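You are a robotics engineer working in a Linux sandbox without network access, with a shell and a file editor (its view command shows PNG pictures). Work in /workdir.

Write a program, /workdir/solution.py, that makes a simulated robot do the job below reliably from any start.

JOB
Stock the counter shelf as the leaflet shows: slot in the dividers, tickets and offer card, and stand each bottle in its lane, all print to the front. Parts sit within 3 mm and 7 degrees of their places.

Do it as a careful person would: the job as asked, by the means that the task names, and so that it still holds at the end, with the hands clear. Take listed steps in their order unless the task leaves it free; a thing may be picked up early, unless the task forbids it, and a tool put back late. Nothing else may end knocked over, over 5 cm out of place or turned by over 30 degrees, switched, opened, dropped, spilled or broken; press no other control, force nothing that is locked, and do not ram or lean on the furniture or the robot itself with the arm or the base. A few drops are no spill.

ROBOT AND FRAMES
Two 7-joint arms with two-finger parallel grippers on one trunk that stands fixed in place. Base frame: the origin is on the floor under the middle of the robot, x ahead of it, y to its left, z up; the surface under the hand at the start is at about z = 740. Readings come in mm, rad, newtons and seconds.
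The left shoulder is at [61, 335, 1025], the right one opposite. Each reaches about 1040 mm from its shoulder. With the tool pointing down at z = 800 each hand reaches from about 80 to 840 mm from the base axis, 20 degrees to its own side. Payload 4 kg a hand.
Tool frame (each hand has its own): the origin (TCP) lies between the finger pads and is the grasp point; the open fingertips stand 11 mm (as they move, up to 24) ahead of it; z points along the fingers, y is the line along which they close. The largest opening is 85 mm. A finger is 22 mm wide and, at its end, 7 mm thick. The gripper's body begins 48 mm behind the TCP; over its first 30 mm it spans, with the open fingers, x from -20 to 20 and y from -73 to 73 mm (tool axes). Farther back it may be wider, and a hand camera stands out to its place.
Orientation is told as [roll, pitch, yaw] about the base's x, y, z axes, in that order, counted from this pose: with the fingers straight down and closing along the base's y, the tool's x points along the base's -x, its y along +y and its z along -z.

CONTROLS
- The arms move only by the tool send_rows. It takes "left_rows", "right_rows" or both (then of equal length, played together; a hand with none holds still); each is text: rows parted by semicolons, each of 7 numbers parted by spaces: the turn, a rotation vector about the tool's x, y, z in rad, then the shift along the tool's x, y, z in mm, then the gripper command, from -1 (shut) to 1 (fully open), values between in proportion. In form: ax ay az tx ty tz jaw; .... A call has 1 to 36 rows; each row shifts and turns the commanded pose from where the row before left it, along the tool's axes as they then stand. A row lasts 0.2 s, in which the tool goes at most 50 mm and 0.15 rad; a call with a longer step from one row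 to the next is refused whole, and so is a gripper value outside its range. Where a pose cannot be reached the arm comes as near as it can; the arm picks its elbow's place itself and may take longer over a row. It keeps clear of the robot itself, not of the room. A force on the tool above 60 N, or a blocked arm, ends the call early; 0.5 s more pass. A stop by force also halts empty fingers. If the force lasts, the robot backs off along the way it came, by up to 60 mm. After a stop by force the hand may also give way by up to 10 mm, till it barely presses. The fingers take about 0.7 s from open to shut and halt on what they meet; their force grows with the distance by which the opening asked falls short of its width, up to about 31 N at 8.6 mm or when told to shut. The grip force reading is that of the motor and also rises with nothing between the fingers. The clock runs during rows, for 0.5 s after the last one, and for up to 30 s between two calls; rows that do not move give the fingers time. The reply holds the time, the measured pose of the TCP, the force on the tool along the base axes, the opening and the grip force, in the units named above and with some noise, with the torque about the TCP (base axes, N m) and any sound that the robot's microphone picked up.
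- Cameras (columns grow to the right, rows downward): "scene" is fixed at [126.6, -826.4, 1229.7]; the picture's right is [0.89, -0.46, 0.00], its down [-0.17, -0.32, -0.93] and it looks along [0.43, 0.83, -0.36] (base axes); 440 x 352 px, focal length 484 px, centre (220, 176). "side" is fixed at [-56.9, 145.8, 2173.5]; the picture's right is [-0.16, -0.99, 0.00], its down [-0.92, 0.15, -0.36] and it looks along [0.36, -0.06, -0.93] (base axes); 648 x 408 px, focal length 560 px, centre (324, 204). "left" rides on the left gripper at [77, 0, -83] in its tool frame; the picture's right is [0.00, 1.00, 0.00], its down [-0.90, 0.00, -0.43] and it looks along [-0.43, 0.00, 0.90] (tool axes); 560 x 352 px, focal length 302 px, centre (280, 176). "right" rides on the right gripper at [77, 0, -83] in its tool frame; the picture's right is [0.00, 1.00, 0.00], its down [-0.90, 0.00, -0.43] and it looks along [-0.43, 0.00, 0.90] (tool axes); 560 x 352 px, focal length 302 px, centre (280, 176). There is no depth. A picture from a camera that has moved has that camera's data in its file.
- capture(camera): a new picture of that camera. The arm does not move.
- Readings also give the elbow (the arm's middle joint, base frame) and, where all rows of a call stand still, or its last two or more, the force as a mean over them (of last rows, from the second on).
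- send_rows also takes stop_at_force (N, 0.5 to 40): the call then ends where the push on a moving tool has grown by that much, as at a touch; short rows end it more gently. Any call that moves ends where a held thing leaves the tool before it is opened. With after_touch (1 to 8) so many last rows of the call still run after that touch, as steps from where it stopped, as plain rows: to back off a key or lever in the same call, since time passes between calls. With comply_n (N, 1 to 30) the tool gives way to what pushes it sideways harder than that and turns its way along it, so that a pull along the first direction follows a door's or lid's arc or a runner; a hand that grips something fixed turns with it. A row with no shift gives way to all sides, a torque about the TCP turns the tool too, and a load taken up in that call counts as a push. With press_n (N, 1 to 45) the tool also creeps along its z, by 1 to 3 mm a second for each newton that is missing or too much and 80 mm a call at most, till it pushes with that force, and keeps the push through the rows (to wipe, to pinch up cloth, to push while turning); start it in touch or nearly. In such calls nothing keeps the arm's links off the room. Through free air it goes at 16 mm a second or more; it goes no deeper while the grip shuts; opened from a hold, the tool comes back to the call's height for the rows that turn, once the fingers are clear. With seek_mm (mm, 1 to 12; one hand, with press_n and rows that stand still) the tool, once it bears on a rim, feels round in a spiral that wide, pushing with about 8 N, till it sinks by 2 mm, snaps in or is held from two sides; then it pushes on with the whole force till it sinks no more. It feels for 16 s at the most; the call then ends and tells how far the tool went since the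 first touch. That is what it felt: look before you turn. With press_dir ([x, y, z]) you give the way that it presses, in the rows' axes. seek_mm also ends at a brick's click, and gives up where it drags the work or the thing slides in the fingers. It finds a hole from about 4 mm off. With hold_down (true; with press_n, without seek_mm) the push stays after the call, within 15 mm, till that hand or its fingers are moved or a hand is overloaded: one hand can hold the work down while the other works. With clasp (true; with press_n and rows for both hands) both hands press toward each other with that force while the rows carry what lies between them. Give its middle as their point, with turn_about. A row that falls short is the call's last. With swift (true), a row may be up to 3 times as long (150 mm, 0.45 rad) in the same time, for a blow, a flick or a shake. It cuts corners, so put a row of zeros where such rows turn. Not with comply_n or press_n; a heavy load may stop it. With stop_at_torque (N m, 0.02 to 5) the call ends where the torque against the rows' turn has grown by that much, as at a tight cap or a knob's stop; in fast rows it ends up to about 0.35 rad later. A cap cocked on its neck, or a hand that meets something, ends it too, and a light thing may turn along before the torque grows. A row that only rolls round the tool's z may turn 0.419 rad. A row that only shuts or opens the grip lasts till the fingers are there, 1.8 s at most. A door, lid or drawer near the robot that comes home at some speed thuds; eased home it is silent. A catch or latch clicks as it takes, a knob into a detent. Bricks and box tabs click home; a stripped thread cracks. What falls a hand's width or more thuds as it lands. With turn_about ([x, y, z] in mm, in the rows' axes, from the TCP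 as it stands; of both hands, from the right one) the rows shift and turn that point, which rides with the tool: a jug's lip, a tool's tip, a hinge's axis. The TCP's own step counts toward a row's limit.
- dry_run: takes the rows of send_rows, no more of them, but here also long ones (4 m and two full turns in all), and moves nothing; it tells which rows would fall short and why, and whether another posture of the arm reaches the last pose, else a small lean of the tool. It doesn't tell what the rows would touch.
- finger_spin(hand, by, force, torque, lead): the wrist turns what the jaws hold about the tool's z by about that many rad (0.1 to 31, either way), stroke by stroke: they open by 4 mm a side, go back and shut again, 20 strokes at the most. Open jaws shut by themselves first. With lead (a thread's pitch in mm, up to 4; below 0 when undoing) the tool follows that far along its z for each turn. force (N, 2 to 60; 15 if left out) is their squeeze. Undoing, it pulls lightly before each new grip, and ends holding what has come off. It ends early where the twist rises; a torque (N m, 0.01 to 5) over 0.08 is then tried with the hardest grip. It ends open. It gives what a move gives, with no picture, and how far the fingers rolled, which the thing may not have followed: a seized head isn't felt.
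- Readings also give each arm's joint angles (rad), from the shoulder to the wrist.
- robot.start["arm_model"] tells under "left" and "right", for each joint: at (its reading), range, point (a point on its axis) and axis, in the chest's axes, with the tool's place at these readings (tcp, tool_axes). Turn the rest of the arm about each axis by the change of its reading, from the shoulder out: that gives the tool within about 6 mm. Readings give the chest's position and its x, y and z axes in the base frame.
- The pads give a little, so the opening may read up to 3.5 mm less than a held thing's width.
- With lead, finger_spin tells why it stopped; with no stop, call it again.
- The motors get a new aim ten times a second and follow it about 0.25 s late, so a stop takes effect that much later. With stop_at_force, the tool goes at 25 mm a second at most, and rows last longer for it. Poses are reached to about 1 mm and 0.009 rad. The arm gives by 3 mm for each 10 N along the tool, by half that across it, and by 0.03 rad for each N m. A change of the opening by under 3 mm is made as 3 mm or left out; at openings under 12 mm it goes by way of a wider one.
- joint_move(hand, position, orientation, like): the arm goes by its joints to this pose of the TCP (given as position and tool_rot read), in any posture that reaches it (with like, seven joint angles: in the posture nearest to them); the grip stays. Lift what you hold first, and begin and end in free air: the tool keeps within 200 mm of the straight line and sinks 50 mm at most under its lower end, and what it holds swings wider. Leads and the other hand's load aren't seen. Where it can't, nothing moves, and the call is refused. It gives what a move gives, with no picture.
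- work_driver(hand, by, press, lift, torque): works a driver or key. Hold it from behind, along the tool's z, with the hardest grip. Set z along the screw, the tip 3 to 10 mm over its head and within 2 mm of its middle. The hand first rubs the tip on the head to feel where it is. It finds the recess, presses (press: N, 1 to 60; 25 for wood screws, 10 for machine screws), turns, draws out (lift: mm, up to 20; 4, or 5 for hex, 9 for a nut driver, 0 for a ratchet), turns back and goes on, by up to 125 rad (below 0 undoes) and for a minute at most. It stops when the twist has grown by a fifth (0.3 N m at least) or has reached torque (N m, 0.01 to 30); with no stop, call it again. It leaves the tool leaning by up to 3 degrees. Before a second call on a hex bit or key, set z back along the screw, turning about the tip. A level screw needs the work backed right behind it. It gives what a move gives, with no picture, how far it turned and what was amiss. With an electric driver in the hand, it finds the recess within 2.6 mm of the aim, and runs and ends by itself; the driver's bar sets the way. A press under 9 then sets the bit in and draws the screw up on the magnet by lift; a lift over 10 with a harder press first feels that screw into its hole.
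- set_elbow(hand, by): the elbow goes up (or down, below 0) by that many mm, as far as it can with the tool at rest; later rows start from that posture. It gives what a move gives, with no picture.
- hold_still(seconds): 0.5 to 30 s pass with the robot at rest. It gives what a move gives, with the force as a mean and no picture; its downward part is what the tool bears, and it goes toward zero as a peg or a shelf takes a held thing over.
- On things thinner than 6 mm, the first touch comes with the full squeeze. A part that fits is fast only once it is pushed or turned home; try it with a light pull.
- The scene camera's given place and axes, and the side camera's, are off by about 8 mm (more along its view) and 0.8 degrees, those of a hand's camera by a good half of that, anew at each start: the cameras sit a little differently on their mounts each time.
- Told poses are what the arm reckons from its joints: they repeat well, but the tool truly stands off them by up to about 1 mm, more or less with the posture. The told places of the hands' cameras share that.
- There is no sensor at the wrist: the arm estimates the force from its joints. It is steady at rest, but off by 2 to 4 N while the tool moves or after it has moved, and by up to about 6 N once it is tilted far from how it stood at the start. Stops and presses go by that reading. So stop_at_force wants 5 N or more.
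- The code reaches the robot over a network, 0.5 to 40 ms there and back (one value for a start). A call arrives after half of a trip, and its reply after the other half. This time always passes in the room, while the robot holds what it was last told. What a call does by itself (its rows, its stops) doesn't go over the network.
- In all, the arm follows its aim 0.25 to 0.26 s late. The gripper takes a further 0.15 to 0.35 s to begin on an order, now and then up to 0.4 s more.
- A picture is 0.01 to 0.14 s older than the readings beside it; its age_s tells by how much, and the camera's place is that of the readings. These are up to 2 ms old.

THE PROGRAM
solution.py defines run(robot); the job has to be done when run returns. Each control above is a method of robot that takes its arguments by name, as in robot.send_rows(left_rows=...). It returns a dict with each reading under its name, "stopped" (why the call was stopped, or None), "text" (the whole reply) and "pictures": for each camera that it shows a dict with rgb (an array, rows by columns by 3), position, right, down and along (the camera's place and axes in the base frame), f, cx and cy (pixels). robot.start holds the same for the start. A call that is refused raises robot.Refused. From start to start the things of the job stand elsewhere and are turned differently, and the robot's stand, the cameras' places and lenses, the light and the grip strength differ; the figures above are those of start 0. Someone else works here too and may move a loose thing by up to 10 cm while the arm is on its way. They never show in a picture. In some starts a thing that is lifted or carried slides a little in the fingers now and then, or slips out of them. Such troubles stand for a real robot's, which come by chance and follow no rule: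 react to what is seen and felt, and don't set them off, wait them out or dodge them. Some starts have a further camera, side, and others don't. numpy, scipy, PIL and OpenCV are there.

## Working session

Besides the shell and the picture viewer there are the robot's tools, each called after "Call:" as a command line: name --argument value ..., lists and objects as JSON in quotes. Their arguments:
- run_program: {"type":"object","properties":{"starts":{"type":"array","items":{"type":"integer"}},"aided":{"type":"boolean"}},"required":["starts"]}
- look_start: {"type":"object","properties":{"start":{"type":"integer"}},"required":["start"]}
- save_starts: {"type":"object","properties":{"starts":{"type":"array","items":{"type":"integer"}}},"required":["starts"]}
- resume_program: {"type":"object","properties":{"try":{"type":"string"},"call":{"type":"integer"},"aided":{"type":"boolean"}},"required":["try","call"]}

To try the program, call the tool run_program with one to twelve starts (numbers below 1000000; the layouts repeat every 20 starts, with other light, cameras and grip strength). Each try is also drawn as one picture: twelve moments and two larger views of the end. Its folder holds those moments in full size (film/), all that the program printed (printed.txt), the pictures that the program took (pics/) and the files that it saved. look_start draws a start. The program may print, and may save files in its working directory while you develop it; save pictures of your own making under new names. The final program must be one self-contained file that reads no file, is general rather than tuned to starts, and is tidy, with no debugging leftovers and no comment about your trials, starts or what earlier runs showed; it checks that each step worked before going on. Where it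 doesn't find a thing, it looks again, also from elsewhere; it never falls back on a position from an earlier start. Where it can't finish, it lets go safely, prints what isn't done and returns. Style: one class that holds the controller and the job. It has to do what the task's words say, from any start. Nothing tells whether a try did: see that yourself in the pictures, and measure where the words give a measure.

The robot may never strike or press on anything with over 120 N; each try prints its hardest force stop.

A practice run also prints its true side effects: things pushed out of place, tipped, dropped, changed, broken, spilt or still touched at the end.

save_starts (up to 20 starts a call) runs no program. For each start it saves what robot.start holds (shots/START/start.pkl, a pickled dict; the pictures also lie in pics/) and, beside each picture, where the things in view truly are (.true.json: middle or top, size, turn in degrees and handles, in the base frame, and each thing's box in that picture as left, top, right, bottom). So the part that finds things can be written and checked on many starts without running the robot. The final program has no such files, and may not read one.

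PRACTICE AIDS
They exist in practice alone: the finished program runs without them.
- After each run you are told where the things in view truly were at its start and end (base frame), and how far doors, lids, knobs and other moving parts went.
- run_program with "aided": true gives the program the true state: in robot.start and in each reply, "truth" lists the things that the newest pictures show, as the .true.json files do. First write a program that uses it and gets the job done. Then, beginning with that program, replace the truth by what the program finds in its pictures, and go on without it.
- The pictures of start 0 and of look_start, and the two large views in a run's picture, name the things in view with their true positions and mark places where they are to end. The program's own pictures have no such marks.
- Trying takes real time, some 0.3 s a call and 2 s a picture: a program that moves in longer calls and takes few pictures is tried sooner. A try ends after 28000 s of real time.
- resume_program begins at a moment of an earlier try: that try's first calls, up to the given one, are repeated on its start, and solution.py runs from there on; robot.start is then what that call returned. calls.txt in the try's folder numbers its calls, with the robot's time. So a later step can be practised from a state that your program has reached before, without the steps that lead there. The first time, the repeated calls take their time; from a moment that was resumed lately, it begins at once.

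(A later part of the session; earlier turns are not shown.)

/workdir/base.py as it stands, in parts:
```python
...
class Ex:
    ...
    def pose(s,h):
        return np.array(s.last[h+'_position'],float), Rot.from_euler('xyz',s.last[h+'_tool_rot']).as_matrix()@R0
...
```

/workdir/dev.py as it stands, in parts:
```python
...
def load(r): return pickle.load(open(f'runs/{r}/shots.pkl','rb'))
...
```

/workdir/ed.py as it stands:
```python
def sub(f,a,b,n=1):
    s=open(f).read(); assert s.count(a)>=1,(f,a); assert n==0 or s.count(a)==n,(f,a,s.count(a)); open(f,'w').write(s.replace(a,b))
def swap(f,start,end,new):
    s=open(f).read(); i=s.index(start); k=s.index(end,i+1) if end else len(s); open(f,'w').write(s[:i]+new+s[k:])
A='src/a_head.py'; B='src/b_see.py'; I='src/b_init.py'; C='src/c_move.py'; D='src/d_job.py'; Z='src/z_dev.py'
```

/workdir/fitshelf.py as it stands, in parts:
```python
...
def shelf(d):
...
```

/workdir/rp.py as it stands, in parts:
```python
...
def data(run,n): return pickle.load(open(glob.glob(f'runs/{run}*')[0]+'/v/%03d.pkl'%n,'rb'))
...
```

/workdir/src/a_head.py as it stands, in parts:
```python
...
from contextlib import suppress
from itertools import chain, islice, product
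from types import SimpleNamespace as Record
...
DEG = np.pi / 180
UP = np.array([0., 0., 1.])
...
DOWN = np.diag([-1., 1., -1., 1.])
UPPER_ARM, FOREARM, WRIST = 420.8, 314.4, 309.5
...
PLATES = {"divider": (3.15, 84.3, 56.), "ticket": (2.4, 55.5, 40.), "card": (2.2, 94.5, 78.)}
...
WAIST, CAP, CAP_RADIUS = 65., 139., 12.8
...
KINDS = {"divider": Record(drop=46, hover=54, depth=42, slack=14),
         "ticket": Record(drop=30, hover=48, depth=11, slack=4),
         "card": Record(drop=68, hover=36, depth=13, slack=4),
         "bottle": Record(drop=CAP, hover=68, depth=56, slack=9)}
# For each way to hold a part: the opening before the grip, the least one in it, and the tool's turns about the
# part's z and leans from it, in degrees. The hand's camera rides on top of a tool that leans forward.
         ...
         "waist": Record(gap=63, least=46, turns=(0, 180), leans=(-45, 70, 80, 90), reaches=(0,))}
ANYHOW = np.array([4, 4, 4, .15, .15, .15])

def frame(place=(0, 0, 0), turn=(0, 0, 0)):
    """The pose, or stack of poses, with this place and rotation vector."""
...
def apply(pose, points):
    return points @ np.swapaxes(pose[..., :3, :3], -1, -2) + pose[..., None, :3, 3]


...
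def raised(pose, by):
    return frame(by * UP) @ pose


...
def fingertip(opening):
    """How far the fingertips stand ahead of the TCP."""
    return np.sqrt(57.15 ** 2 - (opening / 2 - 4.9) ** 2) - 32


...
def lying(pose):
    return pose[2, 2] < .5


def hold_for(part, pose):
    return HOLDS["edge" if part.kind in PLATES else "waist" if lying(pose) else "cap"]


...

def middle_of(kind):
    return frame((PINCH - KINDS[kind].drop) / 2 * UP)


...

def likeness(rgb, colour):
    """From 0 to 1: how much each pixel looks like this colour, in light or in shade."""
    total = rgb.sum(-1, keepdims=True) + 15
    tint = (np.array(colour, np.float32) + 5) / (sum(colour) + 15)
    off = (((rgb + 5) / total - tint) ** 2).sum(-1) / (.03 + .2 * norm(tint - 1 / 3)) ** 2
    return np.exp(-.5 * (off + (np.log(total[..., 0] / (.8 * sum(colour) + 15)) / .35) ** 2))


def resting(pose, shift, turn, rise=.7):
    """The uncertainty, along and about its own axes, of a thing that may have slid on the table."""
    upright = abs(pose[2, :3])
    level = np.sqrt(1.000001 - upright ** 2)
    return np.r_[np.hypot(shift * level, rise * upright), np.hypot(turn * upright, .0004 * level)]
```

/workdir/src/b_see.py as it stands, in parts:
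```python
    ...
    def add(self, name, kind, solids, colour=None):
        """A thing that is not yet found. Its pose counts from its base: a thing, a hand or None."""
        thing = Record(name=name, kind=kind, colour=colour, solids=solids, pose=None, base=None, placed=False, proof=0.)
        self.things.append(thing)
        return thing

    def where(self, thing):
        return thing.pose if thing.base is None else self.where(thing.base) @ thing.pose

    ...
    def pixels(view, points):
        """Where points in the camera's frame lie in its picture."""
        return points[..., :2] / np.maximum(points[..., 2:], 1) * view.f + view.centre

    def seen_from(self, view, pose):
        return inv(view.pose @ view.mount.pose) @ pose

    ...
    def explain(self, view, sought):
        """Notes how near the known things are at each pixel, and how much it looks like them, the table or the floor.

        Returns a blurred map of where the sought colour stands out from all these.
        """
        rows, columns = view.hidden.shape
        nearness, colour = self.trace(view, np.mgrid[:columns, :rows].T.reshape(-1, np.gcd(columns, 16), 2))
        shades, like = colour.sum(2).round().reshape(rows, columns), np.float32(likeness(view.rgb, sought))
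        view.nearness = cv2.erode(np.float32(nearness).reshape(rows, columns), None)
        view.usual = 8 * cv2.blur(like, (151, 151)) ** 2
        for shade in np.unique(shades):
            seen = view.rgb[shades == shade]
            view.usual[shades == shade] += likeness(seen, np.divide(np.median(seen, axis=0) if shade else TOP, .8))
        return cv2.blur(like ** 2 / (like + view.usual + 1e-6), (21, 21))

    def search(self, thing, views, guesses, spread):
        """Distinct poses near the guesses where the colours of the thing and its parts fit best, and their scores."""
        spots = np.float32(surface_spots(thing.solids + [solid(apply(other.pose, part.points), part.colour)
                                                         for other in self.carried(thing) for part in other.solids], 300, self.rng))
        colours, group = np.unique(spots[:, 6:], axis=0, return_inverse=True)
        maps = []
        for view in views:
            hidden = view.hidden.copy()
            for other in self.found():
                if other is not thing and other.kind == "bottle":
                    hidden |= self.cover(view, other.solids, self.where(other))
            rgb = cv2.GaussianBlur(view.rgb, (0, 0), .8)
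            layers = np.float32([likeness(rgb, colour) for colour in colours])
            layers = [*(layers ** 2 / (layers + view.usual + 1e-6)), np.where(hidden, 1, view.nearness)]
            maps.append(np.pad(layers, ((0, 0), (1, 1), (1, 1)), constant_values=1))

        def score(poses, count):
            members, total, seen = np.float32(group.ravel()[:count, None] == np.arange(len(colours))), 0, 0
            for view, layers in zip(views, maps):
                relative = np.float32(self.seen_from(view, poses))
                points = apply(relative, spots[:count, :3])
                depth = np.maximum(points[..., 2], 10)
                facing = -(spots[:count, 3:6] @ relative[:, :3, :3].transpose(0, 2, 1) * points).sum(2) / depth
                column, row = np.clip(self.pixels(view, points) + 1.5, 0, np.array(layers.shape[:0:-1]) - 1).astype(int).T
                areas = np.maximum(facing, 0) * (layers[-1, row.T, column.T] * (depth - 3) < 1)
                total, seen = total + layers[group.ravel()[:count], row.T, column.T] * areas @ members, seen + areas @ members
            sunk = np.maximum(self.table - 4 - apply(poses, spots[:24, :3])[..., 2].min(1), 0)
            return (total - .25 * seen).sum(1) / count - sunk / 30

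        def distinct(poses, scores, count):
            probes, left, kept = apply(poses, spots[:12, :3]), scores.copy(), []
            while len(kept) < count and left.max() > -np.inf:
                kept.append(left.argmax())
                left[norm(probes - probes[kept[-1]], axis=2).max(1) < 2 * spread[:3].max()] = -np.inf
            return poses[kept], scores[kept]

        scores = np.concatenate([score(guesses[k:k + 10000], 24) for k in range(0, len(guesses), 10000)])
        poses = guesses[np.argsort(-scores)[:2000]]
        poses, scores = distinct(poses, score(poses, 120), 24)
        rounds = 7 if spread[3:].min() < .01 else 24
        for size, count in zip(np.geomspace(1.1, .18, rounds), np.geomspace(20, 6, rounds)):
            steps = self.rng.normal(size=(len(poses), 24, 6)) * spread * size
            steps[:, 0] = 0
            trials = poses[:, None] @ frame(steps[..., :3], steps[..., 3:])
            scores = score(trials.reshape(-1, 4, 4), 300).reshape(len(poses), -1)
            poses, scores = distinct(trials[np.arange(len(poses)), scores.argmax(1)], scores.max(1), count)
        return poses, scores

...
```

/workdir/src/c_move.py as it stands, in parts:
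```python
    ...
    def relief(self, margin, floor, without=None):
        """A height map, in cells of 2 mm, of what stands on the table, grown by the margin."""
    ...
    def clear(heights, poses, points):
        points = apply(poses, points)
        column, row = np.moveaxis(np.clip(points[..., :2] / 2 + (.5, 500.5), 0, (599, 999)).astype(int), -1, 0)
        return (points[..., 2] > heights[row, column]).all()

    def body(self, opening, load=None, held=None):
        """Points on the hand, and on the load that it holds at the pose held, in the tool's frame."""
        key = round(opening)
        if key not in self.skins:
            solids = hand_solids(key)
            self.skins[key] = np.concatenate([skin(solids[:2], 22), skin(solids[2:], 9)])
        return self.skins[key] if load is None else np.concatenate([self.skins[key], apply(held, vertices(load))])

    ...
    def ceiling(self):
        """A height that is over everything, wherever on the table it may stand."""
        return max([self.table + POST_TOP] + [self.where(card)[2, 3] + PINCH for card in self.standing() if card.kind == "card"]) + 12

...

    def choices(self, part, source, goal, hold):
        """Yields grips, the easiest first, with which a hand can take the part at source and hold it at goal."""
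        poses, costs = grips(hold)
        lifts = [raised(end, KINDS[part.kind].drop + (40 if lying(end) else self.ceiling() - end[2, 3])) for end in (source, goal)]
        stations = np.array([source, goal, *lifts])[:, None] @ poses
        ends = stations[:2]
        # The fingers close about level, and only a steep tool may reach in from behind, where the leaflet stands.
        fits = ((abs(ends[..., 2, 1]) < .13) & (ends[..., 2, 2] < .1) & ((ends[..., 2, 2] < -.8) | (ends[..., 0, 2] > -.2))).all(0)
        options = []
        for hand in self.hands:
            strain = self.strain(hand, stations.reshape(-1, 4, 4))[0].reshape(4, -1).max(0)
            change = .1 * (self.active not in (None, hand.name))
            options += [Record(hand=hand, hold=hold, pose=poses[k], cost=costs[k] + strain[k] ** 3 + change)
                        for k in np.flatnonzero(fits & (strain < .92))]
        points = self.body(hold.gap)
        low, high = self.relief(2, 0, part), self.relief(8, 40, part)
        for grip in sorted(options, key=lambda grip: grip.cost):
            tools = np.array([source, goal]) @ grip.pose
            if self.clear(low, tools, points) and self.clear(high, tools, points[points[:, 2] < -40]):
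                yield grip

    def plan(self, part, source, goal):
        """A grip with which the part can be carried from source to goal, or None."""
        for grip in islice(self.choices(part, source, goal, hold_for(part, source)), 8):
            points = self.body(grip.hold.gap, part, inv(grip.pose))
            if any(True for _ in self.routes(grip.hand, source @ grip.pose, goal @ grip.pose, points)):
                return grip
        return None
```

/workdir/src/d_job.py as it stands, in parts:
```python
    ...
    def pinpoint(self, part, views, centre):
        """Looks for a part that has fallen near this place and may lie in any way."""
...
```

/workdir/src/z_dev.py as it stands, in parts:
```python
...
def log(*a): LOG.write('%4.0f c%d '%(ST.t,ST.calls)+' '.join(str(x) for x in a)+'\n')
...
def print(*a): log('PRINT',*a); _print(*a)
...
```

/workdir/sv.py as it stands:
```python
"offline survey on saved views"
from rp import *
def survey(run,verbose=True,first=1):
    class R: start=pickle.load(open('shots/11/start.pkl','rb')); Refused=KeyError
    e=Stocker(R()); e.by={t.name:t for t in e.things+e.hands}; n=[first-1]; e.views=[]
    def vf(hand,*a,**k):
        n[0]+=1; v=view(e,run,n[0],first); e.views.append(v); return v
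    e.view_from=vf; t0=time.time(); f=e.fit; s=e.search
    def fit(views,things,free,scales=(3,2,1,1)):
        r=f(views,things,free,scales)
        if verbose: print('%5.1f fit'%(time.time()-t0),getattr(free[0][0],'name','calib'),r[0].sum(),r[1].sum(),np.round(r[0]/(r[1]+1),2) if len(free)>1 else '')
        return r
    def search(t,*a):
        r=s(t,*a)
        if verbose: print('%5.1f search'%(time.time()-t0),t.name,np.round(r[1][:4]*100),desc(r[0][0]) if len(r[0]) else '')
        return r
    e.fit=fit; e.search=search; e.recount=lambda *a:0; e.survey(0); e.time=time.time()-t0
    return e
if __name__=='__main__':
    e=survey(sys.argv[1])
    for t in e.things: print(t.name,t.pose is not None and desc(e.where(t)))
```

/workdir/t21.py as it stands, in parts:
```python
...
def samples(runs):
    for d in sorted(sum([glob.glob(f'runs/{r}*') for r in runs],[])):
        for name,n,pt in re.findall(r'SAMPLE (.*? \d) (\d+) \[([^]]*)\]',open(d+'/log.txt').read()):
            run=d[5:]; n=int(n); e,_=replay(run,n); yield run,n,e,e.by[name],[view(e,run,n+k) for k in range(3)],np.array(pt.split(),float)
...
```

View /workdir/tmp/m.png

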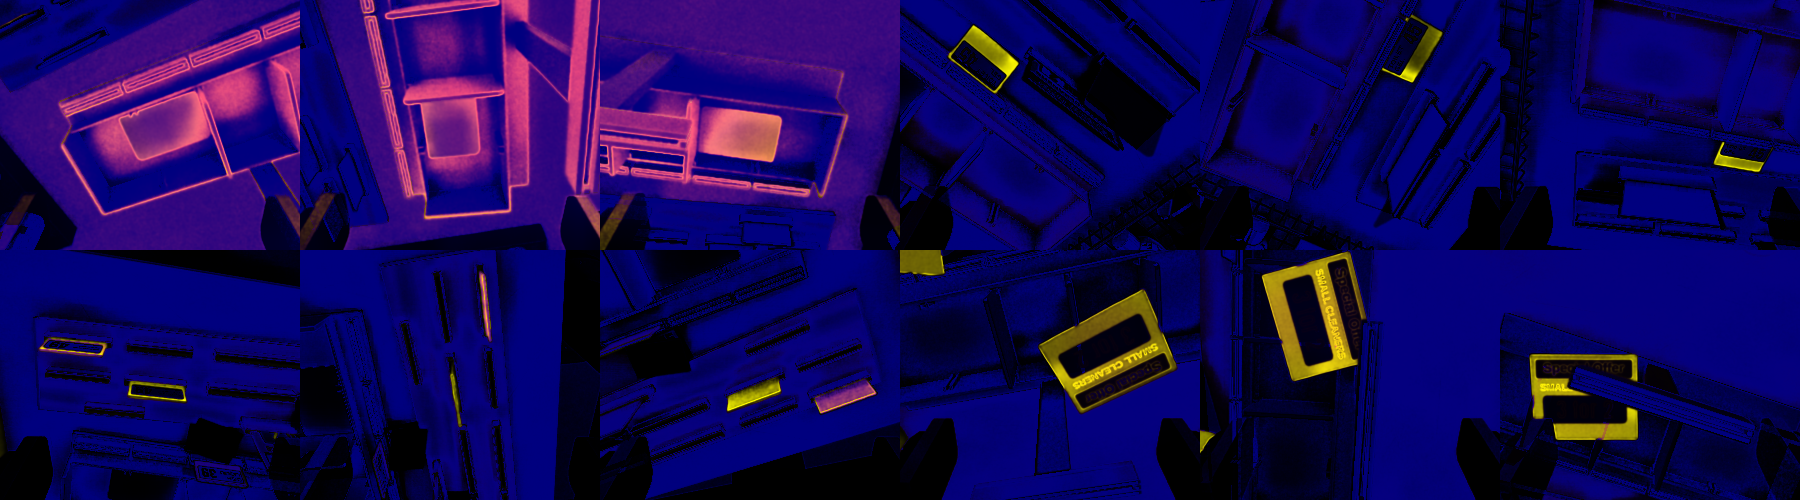

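```bash
cd /workdir && export OMP_NUM_THREADS=1 OPENBLAS_NUM_THREADS=1 && python - <<'E'
from ed import *
swap(A,'def likeness(','def resting','''def likeness(rgb, colour, latitude=0.):
    """From 0 to 1: how much each pixel looks like this colour, in light or in shade. Latitude allows for more of both."""
    total = rgb.sum(-1, keepdims=True) + 15
    tint = (np.array(colour, np.float32) + 5) / (sum(colour) + 15)
    off = (((rgb + 5) / total - tint) ** 2).sum(-1) / (.03 + .2 * norm(tint - 1 / 3)) ** 2
    return np.exp(-.5 * (off + (np.maximum(abs(np.log(total[..., 0] / (.8 * sum(colour) + 15))) - latitude, 0) / .35) ** 2))


''')
sub(B,"np.float32(likeness(view.rgb, sought))","np.float32(likeness(view.rgb, sought, .3))")
sub(B,"view.usual = 8 * cv2.blur(like, (151, 151)) ** 2","view.usual = 8 * cv2.blur(like ** 2 * (shades == 0), (151, 151)) ** 2 * (shades == 0)")
sub(B,"likeness(rgb, colour) for colour in colours","likeness(rgb, colour, .3 * tumbled) for colour in colours")
sub(B,"        maps = []\n","        maps, tumbled = [], spread is ANYHOW\n")
sub(B,"rounds = 7 if spread[3:].min() < .01 else 24","rounds = 24 if tumbled else 7")
swap(B,'        def score(poses, count):','        def distinct','''        def score(poses, count):
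            total = np.minimum(apply(poses, spots[:24, :3])[..., 2].min(1) + 4 - self.table, 0) / 10
            for view, layers in zip(views, maps):
                relative = np.float32(self.seen_from(view, poses))
                points = apply(relative, spots[:count, :3])
                depth = np.maximum(points[..., 2], 10)
                facing = -(spots[:count, 3:6] @ relative[:, :3, :3].transpose(0, 2, 1) * points).sum(2) / depth
                column, row = np.clip(self.pixels(view, points) + 1.5, 0, np.array(layers.shape[:0:-1]) - 1).astype(int).T
                areas = np.maximum(facing, 0) * (layers[-1, row.T, column.T] * (depth - 3) < 1)
                gain = ((layers[group.ravel()[:count], row.T, column.T] - .25) * areas).mean(1)
                total += gain / np.sqrt(abs(gain) + .02)
            return total

''')
E
timeout 570 python t21.py 020
```

```text
30 12 divider 1 None 3s ('err [-0.7  0.3  0.5] tilt 137/44', '179/196')
30 24 divider 0 None 3s ('err [-0.2 -0.   0.9] tilt 91/90', '254/258')
30 28 ticket 3 blue 4s ('err [-0.9  0.4  0.2] tilt 76/77', '257/285')
30 32 ticket 0 green 3s ('err [-0.3 -0.   0.5] tilt 104/76', '156/232')
30 40 ticket 1 red 3s ('err [-0.5  1.  -1.5] tilt 1/0', '136/180')
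30 47 ticket 2 red 3s ('err [-1.3  0.7 -0.2] tilt 112/113', '246/295')
30 51 card 0 None 4s ('err [-0.1  0.  -1.2] tilt 151/28', '114/187')
33 24 divider 0 None 3s ('err [ 0.  -0.2 -0.3] tilt 108/108', '313/318')
33 34 ticket 0 green 3s ('err [ 1.   0.1 -1.1] tilt 113/67', '169/212')
33 38 ticket 4 yellow 3s ('err [ 1.1 -0.1 -0.6] tilt 83/98', '112/221')
33 42 ticket 1 red 3s ('err [ 1.   0.1 -1.9] tilt 1/0', '103/130')
33 46 ticket 2 red 3s ('err [-0.4  0.  -0.5] tilt 68/67', '245/266')
33 50 card 0 None 4s ('err [0.3 0.8 0.4] tilt 89/90', '511/807')
34 24 divider 0 None 4s ('err [ 0.5  0.6 -0.1] tilt 180/0', '274/295')
34 28 ticket 3 blue 3s ('err [-0.3 -0.4 -0.3] tilt 89/90', '132/159')
34 32 ticket 0 green 3s False
34 36 ticket 4 yellow 3s ('err [ 0.1 -0.2 -0.4] tilt 99/102', '189/270')
34 40 ticket 1 red 3s ('err [ 0.2  0.6 -3. ] tilt 1/0', '100/120')
34 44 ticket 2 red 3s ('err [ 0.2  0.6 -0.1] tilt 17/17', '111/144')
34 48 card 0 None 4s ('err [ 1.   0.6 -0.9] tilt 0/0', '141/260')
```

```bash
cd /workdir && export OMP_NUM_THREADS=1 OPENBLAS_NUM_THREADS=1 && ls runs | tr '\n' ' '; cat > t25.py <<'E'
"survey regression"
from sv import *
MID={'shelf':87,'bottle':75-CAP}
for run in sys.argv[1:]:
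    try: e=survey(run,False)
    except Exception as x: print(run,'FAIL',repr(x)); continue
    T=sum([data(run,n)['truth'] for n in range(1,11)],[]); o=[]
    for t in e.things:
        if t.kind in MID:
            if t.pose is None: o.append('MISSING '+t.colour); continue
            c=apply(t.pose,np.array([[0,0,MID[t.kind]]]))[0]; d=min([norm(c-x['centre']) for x in T if t.kind in x['name']],default=99); o.append('%.0f'%d if d<30 else 'L' if lying(t.pose) else 'S')
    print(run,'%.0fs'%e.time,*o,[t.colour[0] for t in e.things if t.kind=='ticket'])
E
timeout 570 python t25.py 009_start2{0..9} 020_start3{0,3,4}
```

```text
003_start1 004_start11 005_start11 006_start11 007_start2 007_start3 007_start4 007_start5 007_start7 007_start8 008_start11 009_start20 009_start21 009_start22 009_start23 009_start24 009_start25 009_start26 009_start27 009_start28 009_start29 010_start11 010_start20 010_start23 011_start11 011_start20 011_start23 012_start20 012_start21 012_start22 012_start23 012_start26 013_start20 013_start21 013_start24 014_start20 014_start23 014_start29 015_start20 015_start23 015_start29 016_start20 016_start29 017_start20 017_start24 017_start26 017_start29 018_start20 019_start20 020_start30 020_start31 020_start32 020_start33 020_start34 
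```

```bash
cd /workdir && export OMP_NUM_THREADS=1 OPENBLAS_NUM_THREADS=1 && timeout 200 python -u sv.py 020_start30 | cut -c1-120 | head -70
```

```text
  1.5 search shelf [149. 140. 130. 125.] [500.8  60.7 741.1] y5.8 t0.0
  2.6 fit shelf 5371.0 5959 [0.87 0.89 0.94 0.85 0.95]
  3.7 fit shelf 5388.0 5978 [0.87 0.9  0.94 0.85 0.95]
  4.7 fit shelf 3533.0 5772 [0.57 0.58 0.66 0.56 0.69]
  5.8 fit shelf 1160.0 5690 [0.34 0.12 0.17 0.15 0.18]
  6.8 fit shelf 3500.0 5927 [0.55 0.55 0.65 0.54 0.66]
  7.9 fit shelf 4340.0 5920 [0.69 0.66 0.73 0.86 0.72]
  8.9 fit shelf 5368.0 5961 [0.87 0.89 0.94 0.85 0.95]
 10.0 fit shelf 3895.0 5841 [0.63 0.62 0.72 0.62 0.74]
 11.0 fit shelf 3569.0 5778 [0.58 0.59 0.66 0.58 0.69]
 12.1 fit shelf 3262.0 5629 [0.5  0.54 0.64 0.61 0.63]
 13.7 search rack [89. 65. 63. 63.] [345.8  13.5 741.9] y10.9 t0.1
 16.5 fit rack 4463.0 6245 [0.71 0.68 0.76 0.68 0.71]
 19.2 fit rack 1071.0 6170 [0.17 0.22 0.16 0.16 0.17]
 22.1 fit rack 534.0 6425 [0.08 0.08 0.06 0.11 0.09]
 25.0 fit rack 539.0 6514 [0.12 0.05 0.06 0.1  0.09]
 27.7 fit rack 2056.0 6075 [0.3  0.4  0.32 0.36 0.32]
 30.5 fit rack 2480.0 6132 [0.41 0.41 0.42 0.4  0.39]
 33.3 fit rack 2765.0 6197 [0.46 0.45 0.48 0.4  0.43]
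 36.1 fit rack 4454.0 6242 [0.71 0.68 0.76 0.68 0.7 ]
 38.8 fit rack 3452.0 6127 [0.5  0.51 0.61 0.69 0.52]
 41.6 fit rack 2568.0 6057 [0.4  0.35 0.48 0.4  0.44]
 44.2 fit rack 2025.0 5739 [0.35 0.26 0.41 0.33 0.36]
 51.0 fit calib 14469.0 18153 [0.83 0.79 0.81 0.79 0.83 0.78 0.73 0.78 0.77 0.82]
 51.7 search blue bottle 0 [48. 47. 47. 47.] [730.6 455.  880.9] y-125.2 t0.0
 52.4 search blue bottle 0 [22. 18. 18. 15.] [833.3 515.7 761.9] y72.4 t90.0
 52.5 fit blue bottle 0 20.0 195 
 52.6 fit blue bottle 0 23.0 255 
 52.8 fit blue bottle 0 27.0 250 
 52.9 fit blue bottle 0 27.0 176 
 53.0 fit blue bottle 0 14.0 210 
 53.6 search green bottle 1 [48. 46. 44. 43.] [693.9 440.1 882.3] y-128.5 t0.0
 54.2 search green bottle 1 [31. 30. 30. 28.] [739.8 383.4 762.4] y-132.2 t90.0
 54.3 fit green bottle 1 35.0 283 
 54.4 fit green bottle 1 57.0 323 
 54.6 fit green bottle 1 29.0 286 
 54.7 fit green bottle 1 27.0 233 
 54.9 fit green bottle 1 33.0 258 
 55.5 search yellow bottle 2 [49. 49. 49. 47.] [734.2 435.5 883.6] y-137.4 t0.0
 56.1 search yellow bottle 2 [36. 20. 18. 18.] [338.2 103.8 760.5] y81.3 t90.0
 56.2 fit yellow bottle 2 9.0 215 
 56.4 fit yellow bottle 2 26.0 298 
 56.5 fit yellow bottle 2 25.0 186 
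 56.6 fit yellow bottle 2 12.0 195 
 56.7 fit yellow bottle 2 38.0 193 
 57.3 search red bottle 3 [51. 50. 50. 49.] [693.4 446.3 884.5] y-120.4 t0.1
 58.0 search red bottle 3 [85. 82. 76. 76.] [451.5 299.1 762.8] y-85.9 t90.0
 58.2 fit red bottle 3 478.0 544 
 58.3 fit red bottle 3 426.0 539 
 58.5 fit red bottle 3 493.0 551 
 58.7 fit red bottle 3 489.0 560 
 58.9 fit red bottle 3 358.0 591 
 59.5 search red bottle 4 [49. 49. 48. 48.] [722.7 442.  881.5] y-126.4 t0.1
 60.1 search red bottle 4 [79. 77. 77. 75.] [282.  294.3 762.3] y-90.8 t90.0
 60.3 fit red bottle 4 421.0 537 
 60.5 fit red bottle 4 482.0 544 
 60.7 fit red bottle 4 356.0 592 
 60.9 fit red bottle 4 494.0 563 
 61.1 fit red bottle 4 360.0 593 
 61.7 search red bottle 8 [44. 42. 41. 40.] [687.5 455.3 878.3] y-111.7 t0.0
 62.3 search red bottle 8 [69. 65. 53. 52.] [446.1 300.8 762.4] y-89.5 t90.0
 62.5 fit red bottle 8 486.0 546 
 62.7 fit red bottle 8 420.0 538 
 62.9 fit red bottle 8 260.0 498 
 63.1 fit red bottle 8 288.0 482 
 63.3 fit red bottle 8 28.0 298 
 63.9 search red bottle 9 [54. 53. 53. 53.] [683.  450.9 882.8] y-125.0 t0.1
 64.5 search red bottle 9 [78. 57. 43. 43.] [289.4 295.3 761.4] y-85.9 t90.0
 64.7 fit red bottle 9 420.0 536 
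 64.9 fit red bottle 9 261.0 501 
```

```bash
cd /workdir && export OMP_NUM_THREADS=1 OPENBLAS_NUM_THREADS=1 && python - <<'E'
from ed import *
sub(B,'''                gain = ((layers[group.ravel()[:count], row.T, column.T] - .25) * areas).mean(1)
''','''                gains = (layers[group.ravel()[:count], row.T, column.T] - .22) * areas @ members[:count]
                gain = np.minimum(gains, 5 * gains).sum(1) / count
''')
sub(B,"        maps, tumbled = [], spread is ANYHOW\n","        members, maps, tumbled = np.eye(len(colours), dtype=np.float32)[group.ravel()], [], spread is ANYHOW\n")
E
timeout 200 python -u t21.py 020 | cut -c1-70; (python -u t25.py 009_start2{0..9} 020_start3{0,3,4} > tmp/t25.txt 2>&1 &)
```

```text
30 12 divider 1 None 3s ('err [-0.7  0.3  0.5] tilt 137/44', '179/196'
30 24 divider 0 None 3s ('err [-0.2 -0.   0.9] tilt 91/90', '253/257')
30 28 ticket 3 blue 3s ('err [-0.9  0.4  0.2] tilt 77/77', '256/285')
30 32 ticket 0 green 3s ('err [-0.3 -0.   0.6] tilt 104/76', '154/232'
30 40 ticket 1 red 3s ('err [-0.5  1.  -1.5] tilt 1/0', '136/180')
30 47 ticket 2 red 3s ('err [-1.3  0.7 -0.2] tilt 112/113', '246/295')
30 51 card 0 None 4s ('err [-0.1  0.  -1.2] tilt 151/28', '114/186')
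33 24 divider 0 None 3s ('err [ 0.  -0.2 -0.3] tilt 108/108', '313/318
33 34 ticket 0 green 3s ('err [ 1.   0.1 -1.1] tilt 113/67', '169/212'
33 38 ticket 4 yellow 2s False
33 42 ticket 1 red 4s ('err [ 1.   0.1 -1.9] tilt 1/0', '102/130')
33 46 ticket 2 red 4s ('err [-0.4  0.  -0.5] tilt 68/67', '245/266')
33 50 card 0 None 4s ('err [0.3 0.8 0.4] tilt 89/90', '510/807')
34 24 divider 0 None 4s ('err [ 0.5  0.6 -0.1] tilt 180/0', '274/295')
34 28 ticket 3 blue 3s ('err [-0.3 -0.4 -0.3] tilt 89/90', '132/159')
34 32 ticket 0 green 3s ('err [-0.   0.2  0.2] tilt 4/4', '148/182')
34 36 ticket 4 yellow 3s ('err [-21.9  -0.8   1.3] tilt 89/102', '77/9
34 40 ticket 1 red 3s ('err [ 0.1  0.6 -2.8] tilt 0/0', '104/122')
34 44 ticket 2 red 3s ('err [ 0.2  0.6 -0.1] tilt 17/17', '111/144')
34 48 card 0 None 3s False
```

```bash
cd /workdir && sed -n 1,22p src/x_exp1.py | cut -c1-260; grep -E "MEET|NEAR|TAKEN|HELD|HOME|SHOWN|PINCH|stopped" runs/019_start20/log.txt | cut -c1-170
```

```text
def work(s):
    s.active='right'; s.persist(s.survey); L,R=s.hands; by={t.name:t for t in s.things}
    for name,across in (('ticket 0','z'),('card 0','z'),('divider 3','z'),('ticket 1','y')):
      try:
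        p=by[name]; th,w,h=PLATES[p.kind]; home=Record(base=p.base,pose=p.pose)
        goal=frame((732,-290,s.table+2),-np.pi/2*UP)@frame(turn=(0,.3,0))@frame(KINDS[p.kind].drop*UP)
        g=[g for g in s.choices(p,s.where(p),frame((732,-290,800),-np.pi/2*UP),HOLDS['edge']) if g.hand is R][0]
        s.pick(p,g); s.travel(R,goal@g.pose); s.attach(p,None); R.load=None; s.set_jaws(R,30); s.shift(R,raised(R.pose,120)); p.pose=None
        s.set_jaws(R,85)
        for hd in (30,100,170): s.view_from(R,(730,-300,740),250,-hd*DEG)
        x=min((x for x in ST.truth if p.kind in x['name']),key=lambda x:norm(np.array(x['centre'])-(730,-300,740))); log('TRUTH',x)
        p.base=None; p.pose=frame((*x['centre'][:2],s.table+th/2),-np.pi/2*UP)@frame(turn=(0,np.pi/2,0))@frame((h/2-PINCH)*UP)
        span=h if across=='z' else w; gap=min(span+10,85); off={'divider':22,'card':26,'ticket':18}[p.kind] if across=='z' else 0
        c=apply(p.pose,np.array([[0,off,PINCH-h/2-(0 if across=='z' else 8)]]))[0]
        tool=frame((*c[:2],s.table+fingertip(span)),(-np.pi/2 if across=='y' else 0)*UP)@DOWN
        s.set_jaws(R,gap); s.travel(R,raised(tool,30)); s.look(R); s.line_up(R,raised(tool,8))
        s.play(R,[raised(tool,by) for by in np.arange(7,-6,-.7)],stop_at_force=6); log('TOUCH',R.pose[2,3]-tool[2,3],ST.reply['right_ft_force'])
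        s.shift(R,raised(R.pose,1+fingertip(span)-fingertip(gap))); log('BACK',R.pose[2,3]-tool[2,3],ST.reply['right_ft_force'])
        s.set_jaws(R,span-4); log('PINCH',R.opening,ST.reply['right_gripper_force'],ST.reply['right_ft_force'],R.pose[2,3]-tool[2,3])
        R.hold=Record(gap=gap,least=span-3.8); s.attach(p,R); R.load=p
        s.shift(R,raised(R.pose,60),10); s.look(R); log('LIFTED',R.opening,terr(s,p))
 222 c123   stopped: stopped in row 19 (right hand): the force on the tool changed by as much as [85.1, 57.1] [[733.0, -293.1, 766.3]]
 224 c125 PINCH 56.0 17.9 [1.1, 0.1, 1.7] 5.931402073493018
 227 c127 MEET -0.7071067811865475 [ 0.   0.7 -0.7] [-0.  -0.7 -0.7]
 238 c131 SHOWN 56.0 Terr [ 0.   2.5 -5.9] 0 tt45
 248 c136 NEAR (np.float64(0.40991245830387757), np.float64(0.003933578212986645)) t: 248.4
 250 c139 TAKEN 2.0 56.0 [0.7, -1.8, 7.2]
 253 c142 HELD 2.0 Terr [-0.7  3.  -6.5] 0 tt45
 286 c158   stopped: stopped in row 12 (left hand): the force on the tool changed by as much as  [2.0, 65.5] [[393.9, -51.2, 788.7]]
 314 c170 HOME False 
```

```bash
cd /workdir && grep -E "TRUTH|TOUCH|BACK|PRINT|LIFTED|LOWER|release" runs/019_start20/log.txt | cut -c1-190; cat tmp/t25.txt
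```

```text
  60 c32 TRUTH {'name': 'shelf ticket', 'centre': [732.0, -302.0, 741.0], 'size': [56.0, 2.0, 40.0], 'yaw': -180.0, 'tilt': 90, 'foot_top_z': [740.0, 742.0]}
  61 c33 PRINT fail ticket 0 the right hand finds no way
 107 c58 TRUTH {'name': 'special offer card', 'centre': [733.0, -323.0, 743.0], 'size': [95.0, 2.0, 78.0], 'yaw': 179.0, 'tilt': 93, 'foot_top_z': [740.0, 746.0]}
 107 c58 PRINT fail card 0 the right hand finds no way
 157 c86 TRUTH {'name': 'shelf divider', 'centre': [732.0, -298.0, 745.0], 'size': [84.0, 3.0, 56.0], 'yaw': -179.0, 'tilt': 90, 'foot_top_z': [744.0, 747.0]}
 158 c87 PRINT fail divider 3 the right hand finds no way
 207 c115 TRUTH {'name': 'shelf ticket', 'centre': [732.0, -302.0, 741.0], 'size': [56.0, 2.0, 40.0], 'yaw': -180.0, 'tilt': 90, 'foot_top_z': [740.0, 742.0]}
 222 c123 TOUCH 5.63140207349295 [-0.3, 0.2, 4.7]
 223 c124 BACK 5.831402073492995 [1.1, 0.1, 1.7]
 227 c127 LIFTED 56.0 Terr [-0.5  3.2 -6.1] 0 tt90
 286 c158   LOWER -3.0 Terr [ 6.2  2.3 -2.9] 0 tt0
 286 c158   release [ -0.4 -65.6  35. ] y0.0 t0.2 F [-1.7, -1.0, 4.5] Terr [ 6.2  2.3 -2.9] 0 tt0
```

```bash
cd /workdir && export OMP_NUM_THREADS=1 OPENBLAS_NUM_THREADS=1 && cat tmp/t25.txt; cp -r src src_old020 && python - <<'E'
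from ed import *
# holds carry their own grips
swap(A,'# For each way to hold a part:','ANYHOW =','# The uncertainty of a part that may lie in any way.\n')
swap(A,'def hold_for(part, pose):','def middle_of','''def make_hold(gap, least, poses, costs, shut=0.):
    """A way to hold a part: the opening before the grip, the least one in it and the one asked for, and
    the tool's poses in the part's frame, each with a cost. The poses are given at the fingertips."""
    return Record(gap=gap, least=least, shut=shut, poses=poses @ frame(-fingertip(least + 3) * UP), costs=costs)


def upright_hold(gap, least, turns, leans, reaches=(9.5,), level=None):
    """Grips at a part's top, or else at this level, that turn about its z and lean from it by so many degrees.

    The hand's camera rides on top of a tool that leans forward.
    """
    turn, lean, reach = np.array(list(product(turns, leans, reaches))).T * [[DEG], [DEG], [1]]
    levels, costs = 8 * np.cos(lean) + 11 * abs(np.sin(lean)) - reach, lean ** 2 + .25 * np.sin(turn) ** 2 + (reach.max() - reach) / 50
    if level is not None:
        levels, costs = np.full(len(lean), level), np.cos(lean) ** 2 / 2
    poses = frame(np.outer(levels, UP), np.outer(turn, UP)) @ frame(turn=np.outer(lean, (0, 1, 0))) @ DOWN @ frame(8 * UP)
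    return make_hold(gap, least, poses, costs)


def plate_hold(kind, axis):
    """Grips from all round that close across a flat part's thickness (axis 0), width (1) or height (2)."""
    half, span = np.array(PLATES[kind]) / 2, PLATES[kind][axis]
    spots = [np.linspace(4 - half[k], half[k] - 4, 11) if k not in (0, axis) else (0,) for k in range(3)]
    leans, skews, reaches = ((60, 75, 90, 105, 120), (-16, -8, 0, 8, 16), (1, 6)) if axis else (range(0, 180, 15), (0,), (0,))
    grid = np.array(list(product(*spots, np.add.outer(leans, (0, 180)).ravel() * DEG, np.array(skews) * DEG, (0, np.pi), reaches)))
    spot, (lean, skew, roll, reach) = grid[:, :3], grid[:, 3:].T
    poses = (frame(spot, np.pi / 2 * np.cross((0, 1, 0), np.eye(3)[axis])) @ frame(turn=np.outer(lean, (0, 1, 0)))
             @ frame(turn=np.outer(skew, (1, 0, 0))) @ frame(np.outer(reach + half[axis] * abs(skew), UP), np.outer(roll, UP)))
    if axis:
        costs = .4 + norm(spot / half, axis=1) ** 2 / 2 + 2 * np.cos(lean) ** 2 + 8 * skew ** 2 - reach / 25
        return make_hold(min(span + 9, 85), span - 4.3, middle_of(kind) @ poses, costs, span - 5)
    depth = ((half + spot * np.sign(poses[:, :3, 2])) / (abs(poses[:, :3, 2]) + 1e-6)).min(1)
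    costs = ((depth - 18) / 16) ** 2 + (((spot / half) * poses[:, :3, 0]).sum(1)) ** 2 / 2
    keep = (depth > 7) & (depth < 28)
    return make_hold(15, 1, middle_of(kind) @ poses[keep], costs[keep])


@cache
def holds_of(kind):
    """All the ways to hold a part; it is put in its place by the first."""
    if kind in PLATES:
        return [plate_hold(kind, axis) for axis in range(3) if PLATES[kind][axis] < 80]
    leans = (-110, -90, -70, -45, 45, 70, 80, 90, 110)
    return [upright_hold(40, 20, range(0, 360, 15), np.arange(-1, 6) * 11.25),
            upright_hold(63, 46, (0, 180), leans, level=WAIST - CAP), upright_hold(44, 25, (90, 270), leans, level=WAIST - CAP)]


@cache
def usual_hold(kind, flat):
    """The way to take a part from where it is kept, standing or flat."""
    if kind in PLATES:
        return upright_hold(15, 1, (90, 270), np.arange(-1, 4) * 11.25, (22, 15, 9.5))
    return upright_hold(63, 46, (0, 180), (-45, 70, 80, 90), level=WAIST - CAP) if flat else holds_of(kind)[0]


''')
sub(A,"from itertools import","from functools import cache\nfrom itertools import")
swap(C,'    def choices(self, part, source, goal, hold):','    def plan(','''    def roomy(self, grips, part, places, margin=2, setbacks=(0,)):
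        """Yields the grips, the cheapest first, for which there is room at the part's places, also this far back along the fingers."""
        low, high, back = self.relief(margin, 0, part), self.relief(8, 40, part), frame(-np.outer(setbacks, UP))
        for grip in sorted(grips, key=lambda grip: grip.cost):
            tools, points = np.array(places)[:, None] @ grip.pose @ back, self.body(grip.hold.gap)
            if self.clear(low, tools, points[points[:, 2] >= -40]) and self.clear(high, tools, points[points[:, 2] < -40]):
                yield grip

    def choices(self, part, source, goal, hold):
        """Yields grips, the easiest first, with which a hand can take the part at source and hold it at goal."""
        lifts = [raised(end, KINDS[part.kind].drop + (40 if lying(end) else self.ceiling() - end[2, 3])) for end in (source, goal)]
        stations = np.array([source, goal, *lifts])[:, None] @ hold.poses
        ends, grips = stations[:2], []
        # The fingers close about level, and only a steep tool may reach in from behind, where the leaflet stands.
        fits = ((abs(ends[..., 2, 1]) < .13) & (ends[..., 2, 2] < .1) & ((ends[..., 2, 2] < -.8) | (ends[..., 0, 2] > -.2))).all(0)
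        for hand in self.hands:
            strain = self.strain(hand, stations.reshape(-1, 4, 4))[0].reshape(4, -1).max(0)
            costs = hold.costs + strain ** 3 + .1 * (self.active not in (None, hand.name))
            grips += [Record(hand=hand, hold=hold, pose=hold.poses[k], cost=costs[k]) for k in np.flatnonzero(fits & (strain < .92))]
        return self.roomy(grips, part, [source, goal])

    def access(self, part, holds):
        """An easy grip with which a hand gets at a stray part along its fingers, or None."""
        grips = []
        for hold, hand in product(holds, self.hands):
            tools = part.pose @ hold.poses
            strain = np.maximum(*(self.strain(hand, raised(tools, by))[0] for by in (0, 220)))
            before = (tools @ frame(-WRIST * UP))[:, 0, 3] < self.shelf.pose[0, 3] + 60
            costs = hold.costs + strain ** 3 + tools[:, 2, 2] + self.rng.uniform(0, .15, len(tools))
            grips += [Record(hand=hand, hold=hold, pose=hold.poses[k], cost=costs[k])
                      for k in np.flatnonzero((strain < .9) & (tools[:, 2, 2] < np.where(before, -.5, -.8)))]
        return next(chain(*(self.roomy(grips, part, [part.pose], margin, (2 + margin / 2, 15, 30, 45)) for margin in (4, 2, 0))), None)

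''')
sub(C,"hold_for(part, source)","usual_hold(part.kind, lying(source))")
E
cat > t26.py <<'E'
from t21 import *
import os
cache_=pickle.load(open('tmp/pp.pkl','rb')) if os.path.exists('tmp/pp.pkl') else {}
def found(runs):
  for run,n,e,p,views,pt in samples(runs):
    if (run,n) not in cache_:
        for k in range(3):
            p.pose=None
            if e.pinpoint(p,views,pt) and min([norm((p.pose@middle_of(p.kind))[:3,3]-x['centre']) for x in e.truth])<5: break
        cache_[run,n]=p.pose; pickle.dump(cache_,open('tmp/pp.pkl','wb'))
    p.pose=cache_[run,n]
    if p.pose is not None: yield run,n,e,p,views
if __name__=='__main__':
  print([[len(h.poses) for h in holds_of(k)] for k in KINDS])
  for run,n,e,p,views in found(sys.argv[1:]):
    t0=time.time(); r=e.roomy; M=[]
    def roomy(*a):
        M.append(a[3]); yield from r(*a)
    e.roomy=roomy; g=e.access(p,holds_of(p.kind))
    print(run[-2:],n,p.name,'slope %.0f'%np.degrees(np.arccos(abs(p.pose[2,0]))),'%.1fs'%(time.time()-t0),g and (g.hand.name,g.hold.gap,'m%d'%M[-1],'c%.2f'%g.cost,'tool tilt %.0f'%np.degrees(np.arccos(-(p.pose@g.pose)[2,2])),(inv(middle_of(p.kind))@g.pose@frame(fingertip(g.hold.least+3)*UP))[:3,3].round(),g.pose[:3,2].round(2)))
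E
python t26.py 020 | sed 's/array//g; s/  */ /g'
```

```text
009_start20 79s 1 1 1 1 L L 1 1 S L L ['g', 'r', 'r', 'b', 'y']
009_start21 70s 1 0 1 S MISSING red MISSING red 1 1 1 MISSING red MISSING red ['g', 'r', 'r', 'b', 'y']
[[2240, 2200], [3248, 2200, 2200], [1612, 2200], [168, 18, 18]]
30 12 divider 1 slope 47 0.0s ('left', 15, 'm4', 'c-0.58', 'tool tilt 51', ([ 0., -8., -10.]), ([-0. , 0.5 , 0.87]))
30 24 divider 0 slope 1 0.3s None
30 28 ticket 3 slope 13 0.0s ('left', 64.5, 'm4', 'c-0.68', 'tool tilt 2', ([ 6., 0., -5.]), ([ 0.97, 0. , -0.26]))
30 32 ticket 0 slope 15 0.0s ('right', 64.5, 'm4', 'c-0.60', 'tool tilt 3', ([-6., 0., 5.]), ([-0.97, 0. , 0.26]))
30 40 ticket 1 slope 89 0.0s ('right', 15, 'm4', 'c-0.98', 'tool tilt 1', ([0., 0., 0.]), ([ 0., -0., -1.]))
30 47 ticket 2 slope 22 0.0s ('right', 64.5, 'm4', 'c-0.55', 'tool tilt 22', ([ 1., 0., -0.]), ([1., 0., 0.]))
30 51 card 0 slope 61 0.0s ('left', 15, 'm4', 'c-0.84', 'tool tilt 29', ([ 0., 9., -21.]), ([0., 0., 1.]))
33 24 divider 0 slope 34 0.0s ('left', 65.0, 'm4', 'c-0.52', 'tool tilt 34', ([ 6., -15., 0.]), ([ 1., -0., 0.]))
33 34 ticket 0 slope 23 0.0s ('right', 64.5, 'm4', 'c-0.46', 'tool tilt 8', ([-1., 0., -3.]), ([-0.97, 0. , 0.26]))
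33 38 ticket 4 slope 10 0.0s ('right', 64.5, 'm4', 'c-0.57', 'tool tilt 10', ([-1., 0., 3.]), ([-1., 0., -0.]))
33 42 ticket 1 slope 89 0.0s ('right', 15, 'm4', 'c-0.97', 'tool tilt 1', ([0., 5., 3.]), ([ 0., -0., -1.]))
33 46 ticket 2 slope 22 0.0s ('left', 64.5, 'm4', 'c-0.53', 'tool tilt 22', ([1., 0., 3.]), ([1., 0., 0.]))
33 50 card 0 slope 1 0.0s ('left', 85, 'm4', 'c-0.48', 'tool tilt 15', ([6., 7., 0.]), ([ 0.97, -0.26, 0. ]))
34 24 divider 0 slope 90 0.0s ('right', 15, 'm4', 'c-0.93', 'tool tilt 15', ([ 0., -8., -10.]), ([-0. , 0.26, 0.97]))
34 28 ticket 3 slope 1 0.3s ('left', 64.5, 'm2', 'c-0.65', 'tool tilt 16', ([-6., 0., 2.]), ([-0.97, 0. , 0.26]))
34 32 ticket 0 slope 86 0.0s ('left', 15, 'm4', 'c-0.97', 'tool tilt 4', ([0., 0., 3.]), ([ 0., -0., -1.]))
34 36 ticket 4 slope 8 0.0s ('right', 64.5, 'm4', 'c-0.52', 'tool tilt 8', ([1., 0., 3.]), ([1., 0., 0.]))
34 40 ticket 1 slope 90 0.0s ('left', 15, 'm4', 'c-0.96', 'tool tilt 0', ([ 0., -5., 0.]), ([ 0., -0., -1.]))
34 44 ticket 2 slope 89 0.0s ('right', 15, 'm4', 'c-0.96', 'tool tilt 2', ([0., 0., 3.]), ([ 0. , -0.26, -0.97]))
34 48 card 0 slope 90 0.0s ('left', 15, 'm4', 'c-0.95', 'tool tilt 15', ([ 0., -9., 21.]), ([-0. , 0.26, -0.97]))
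```

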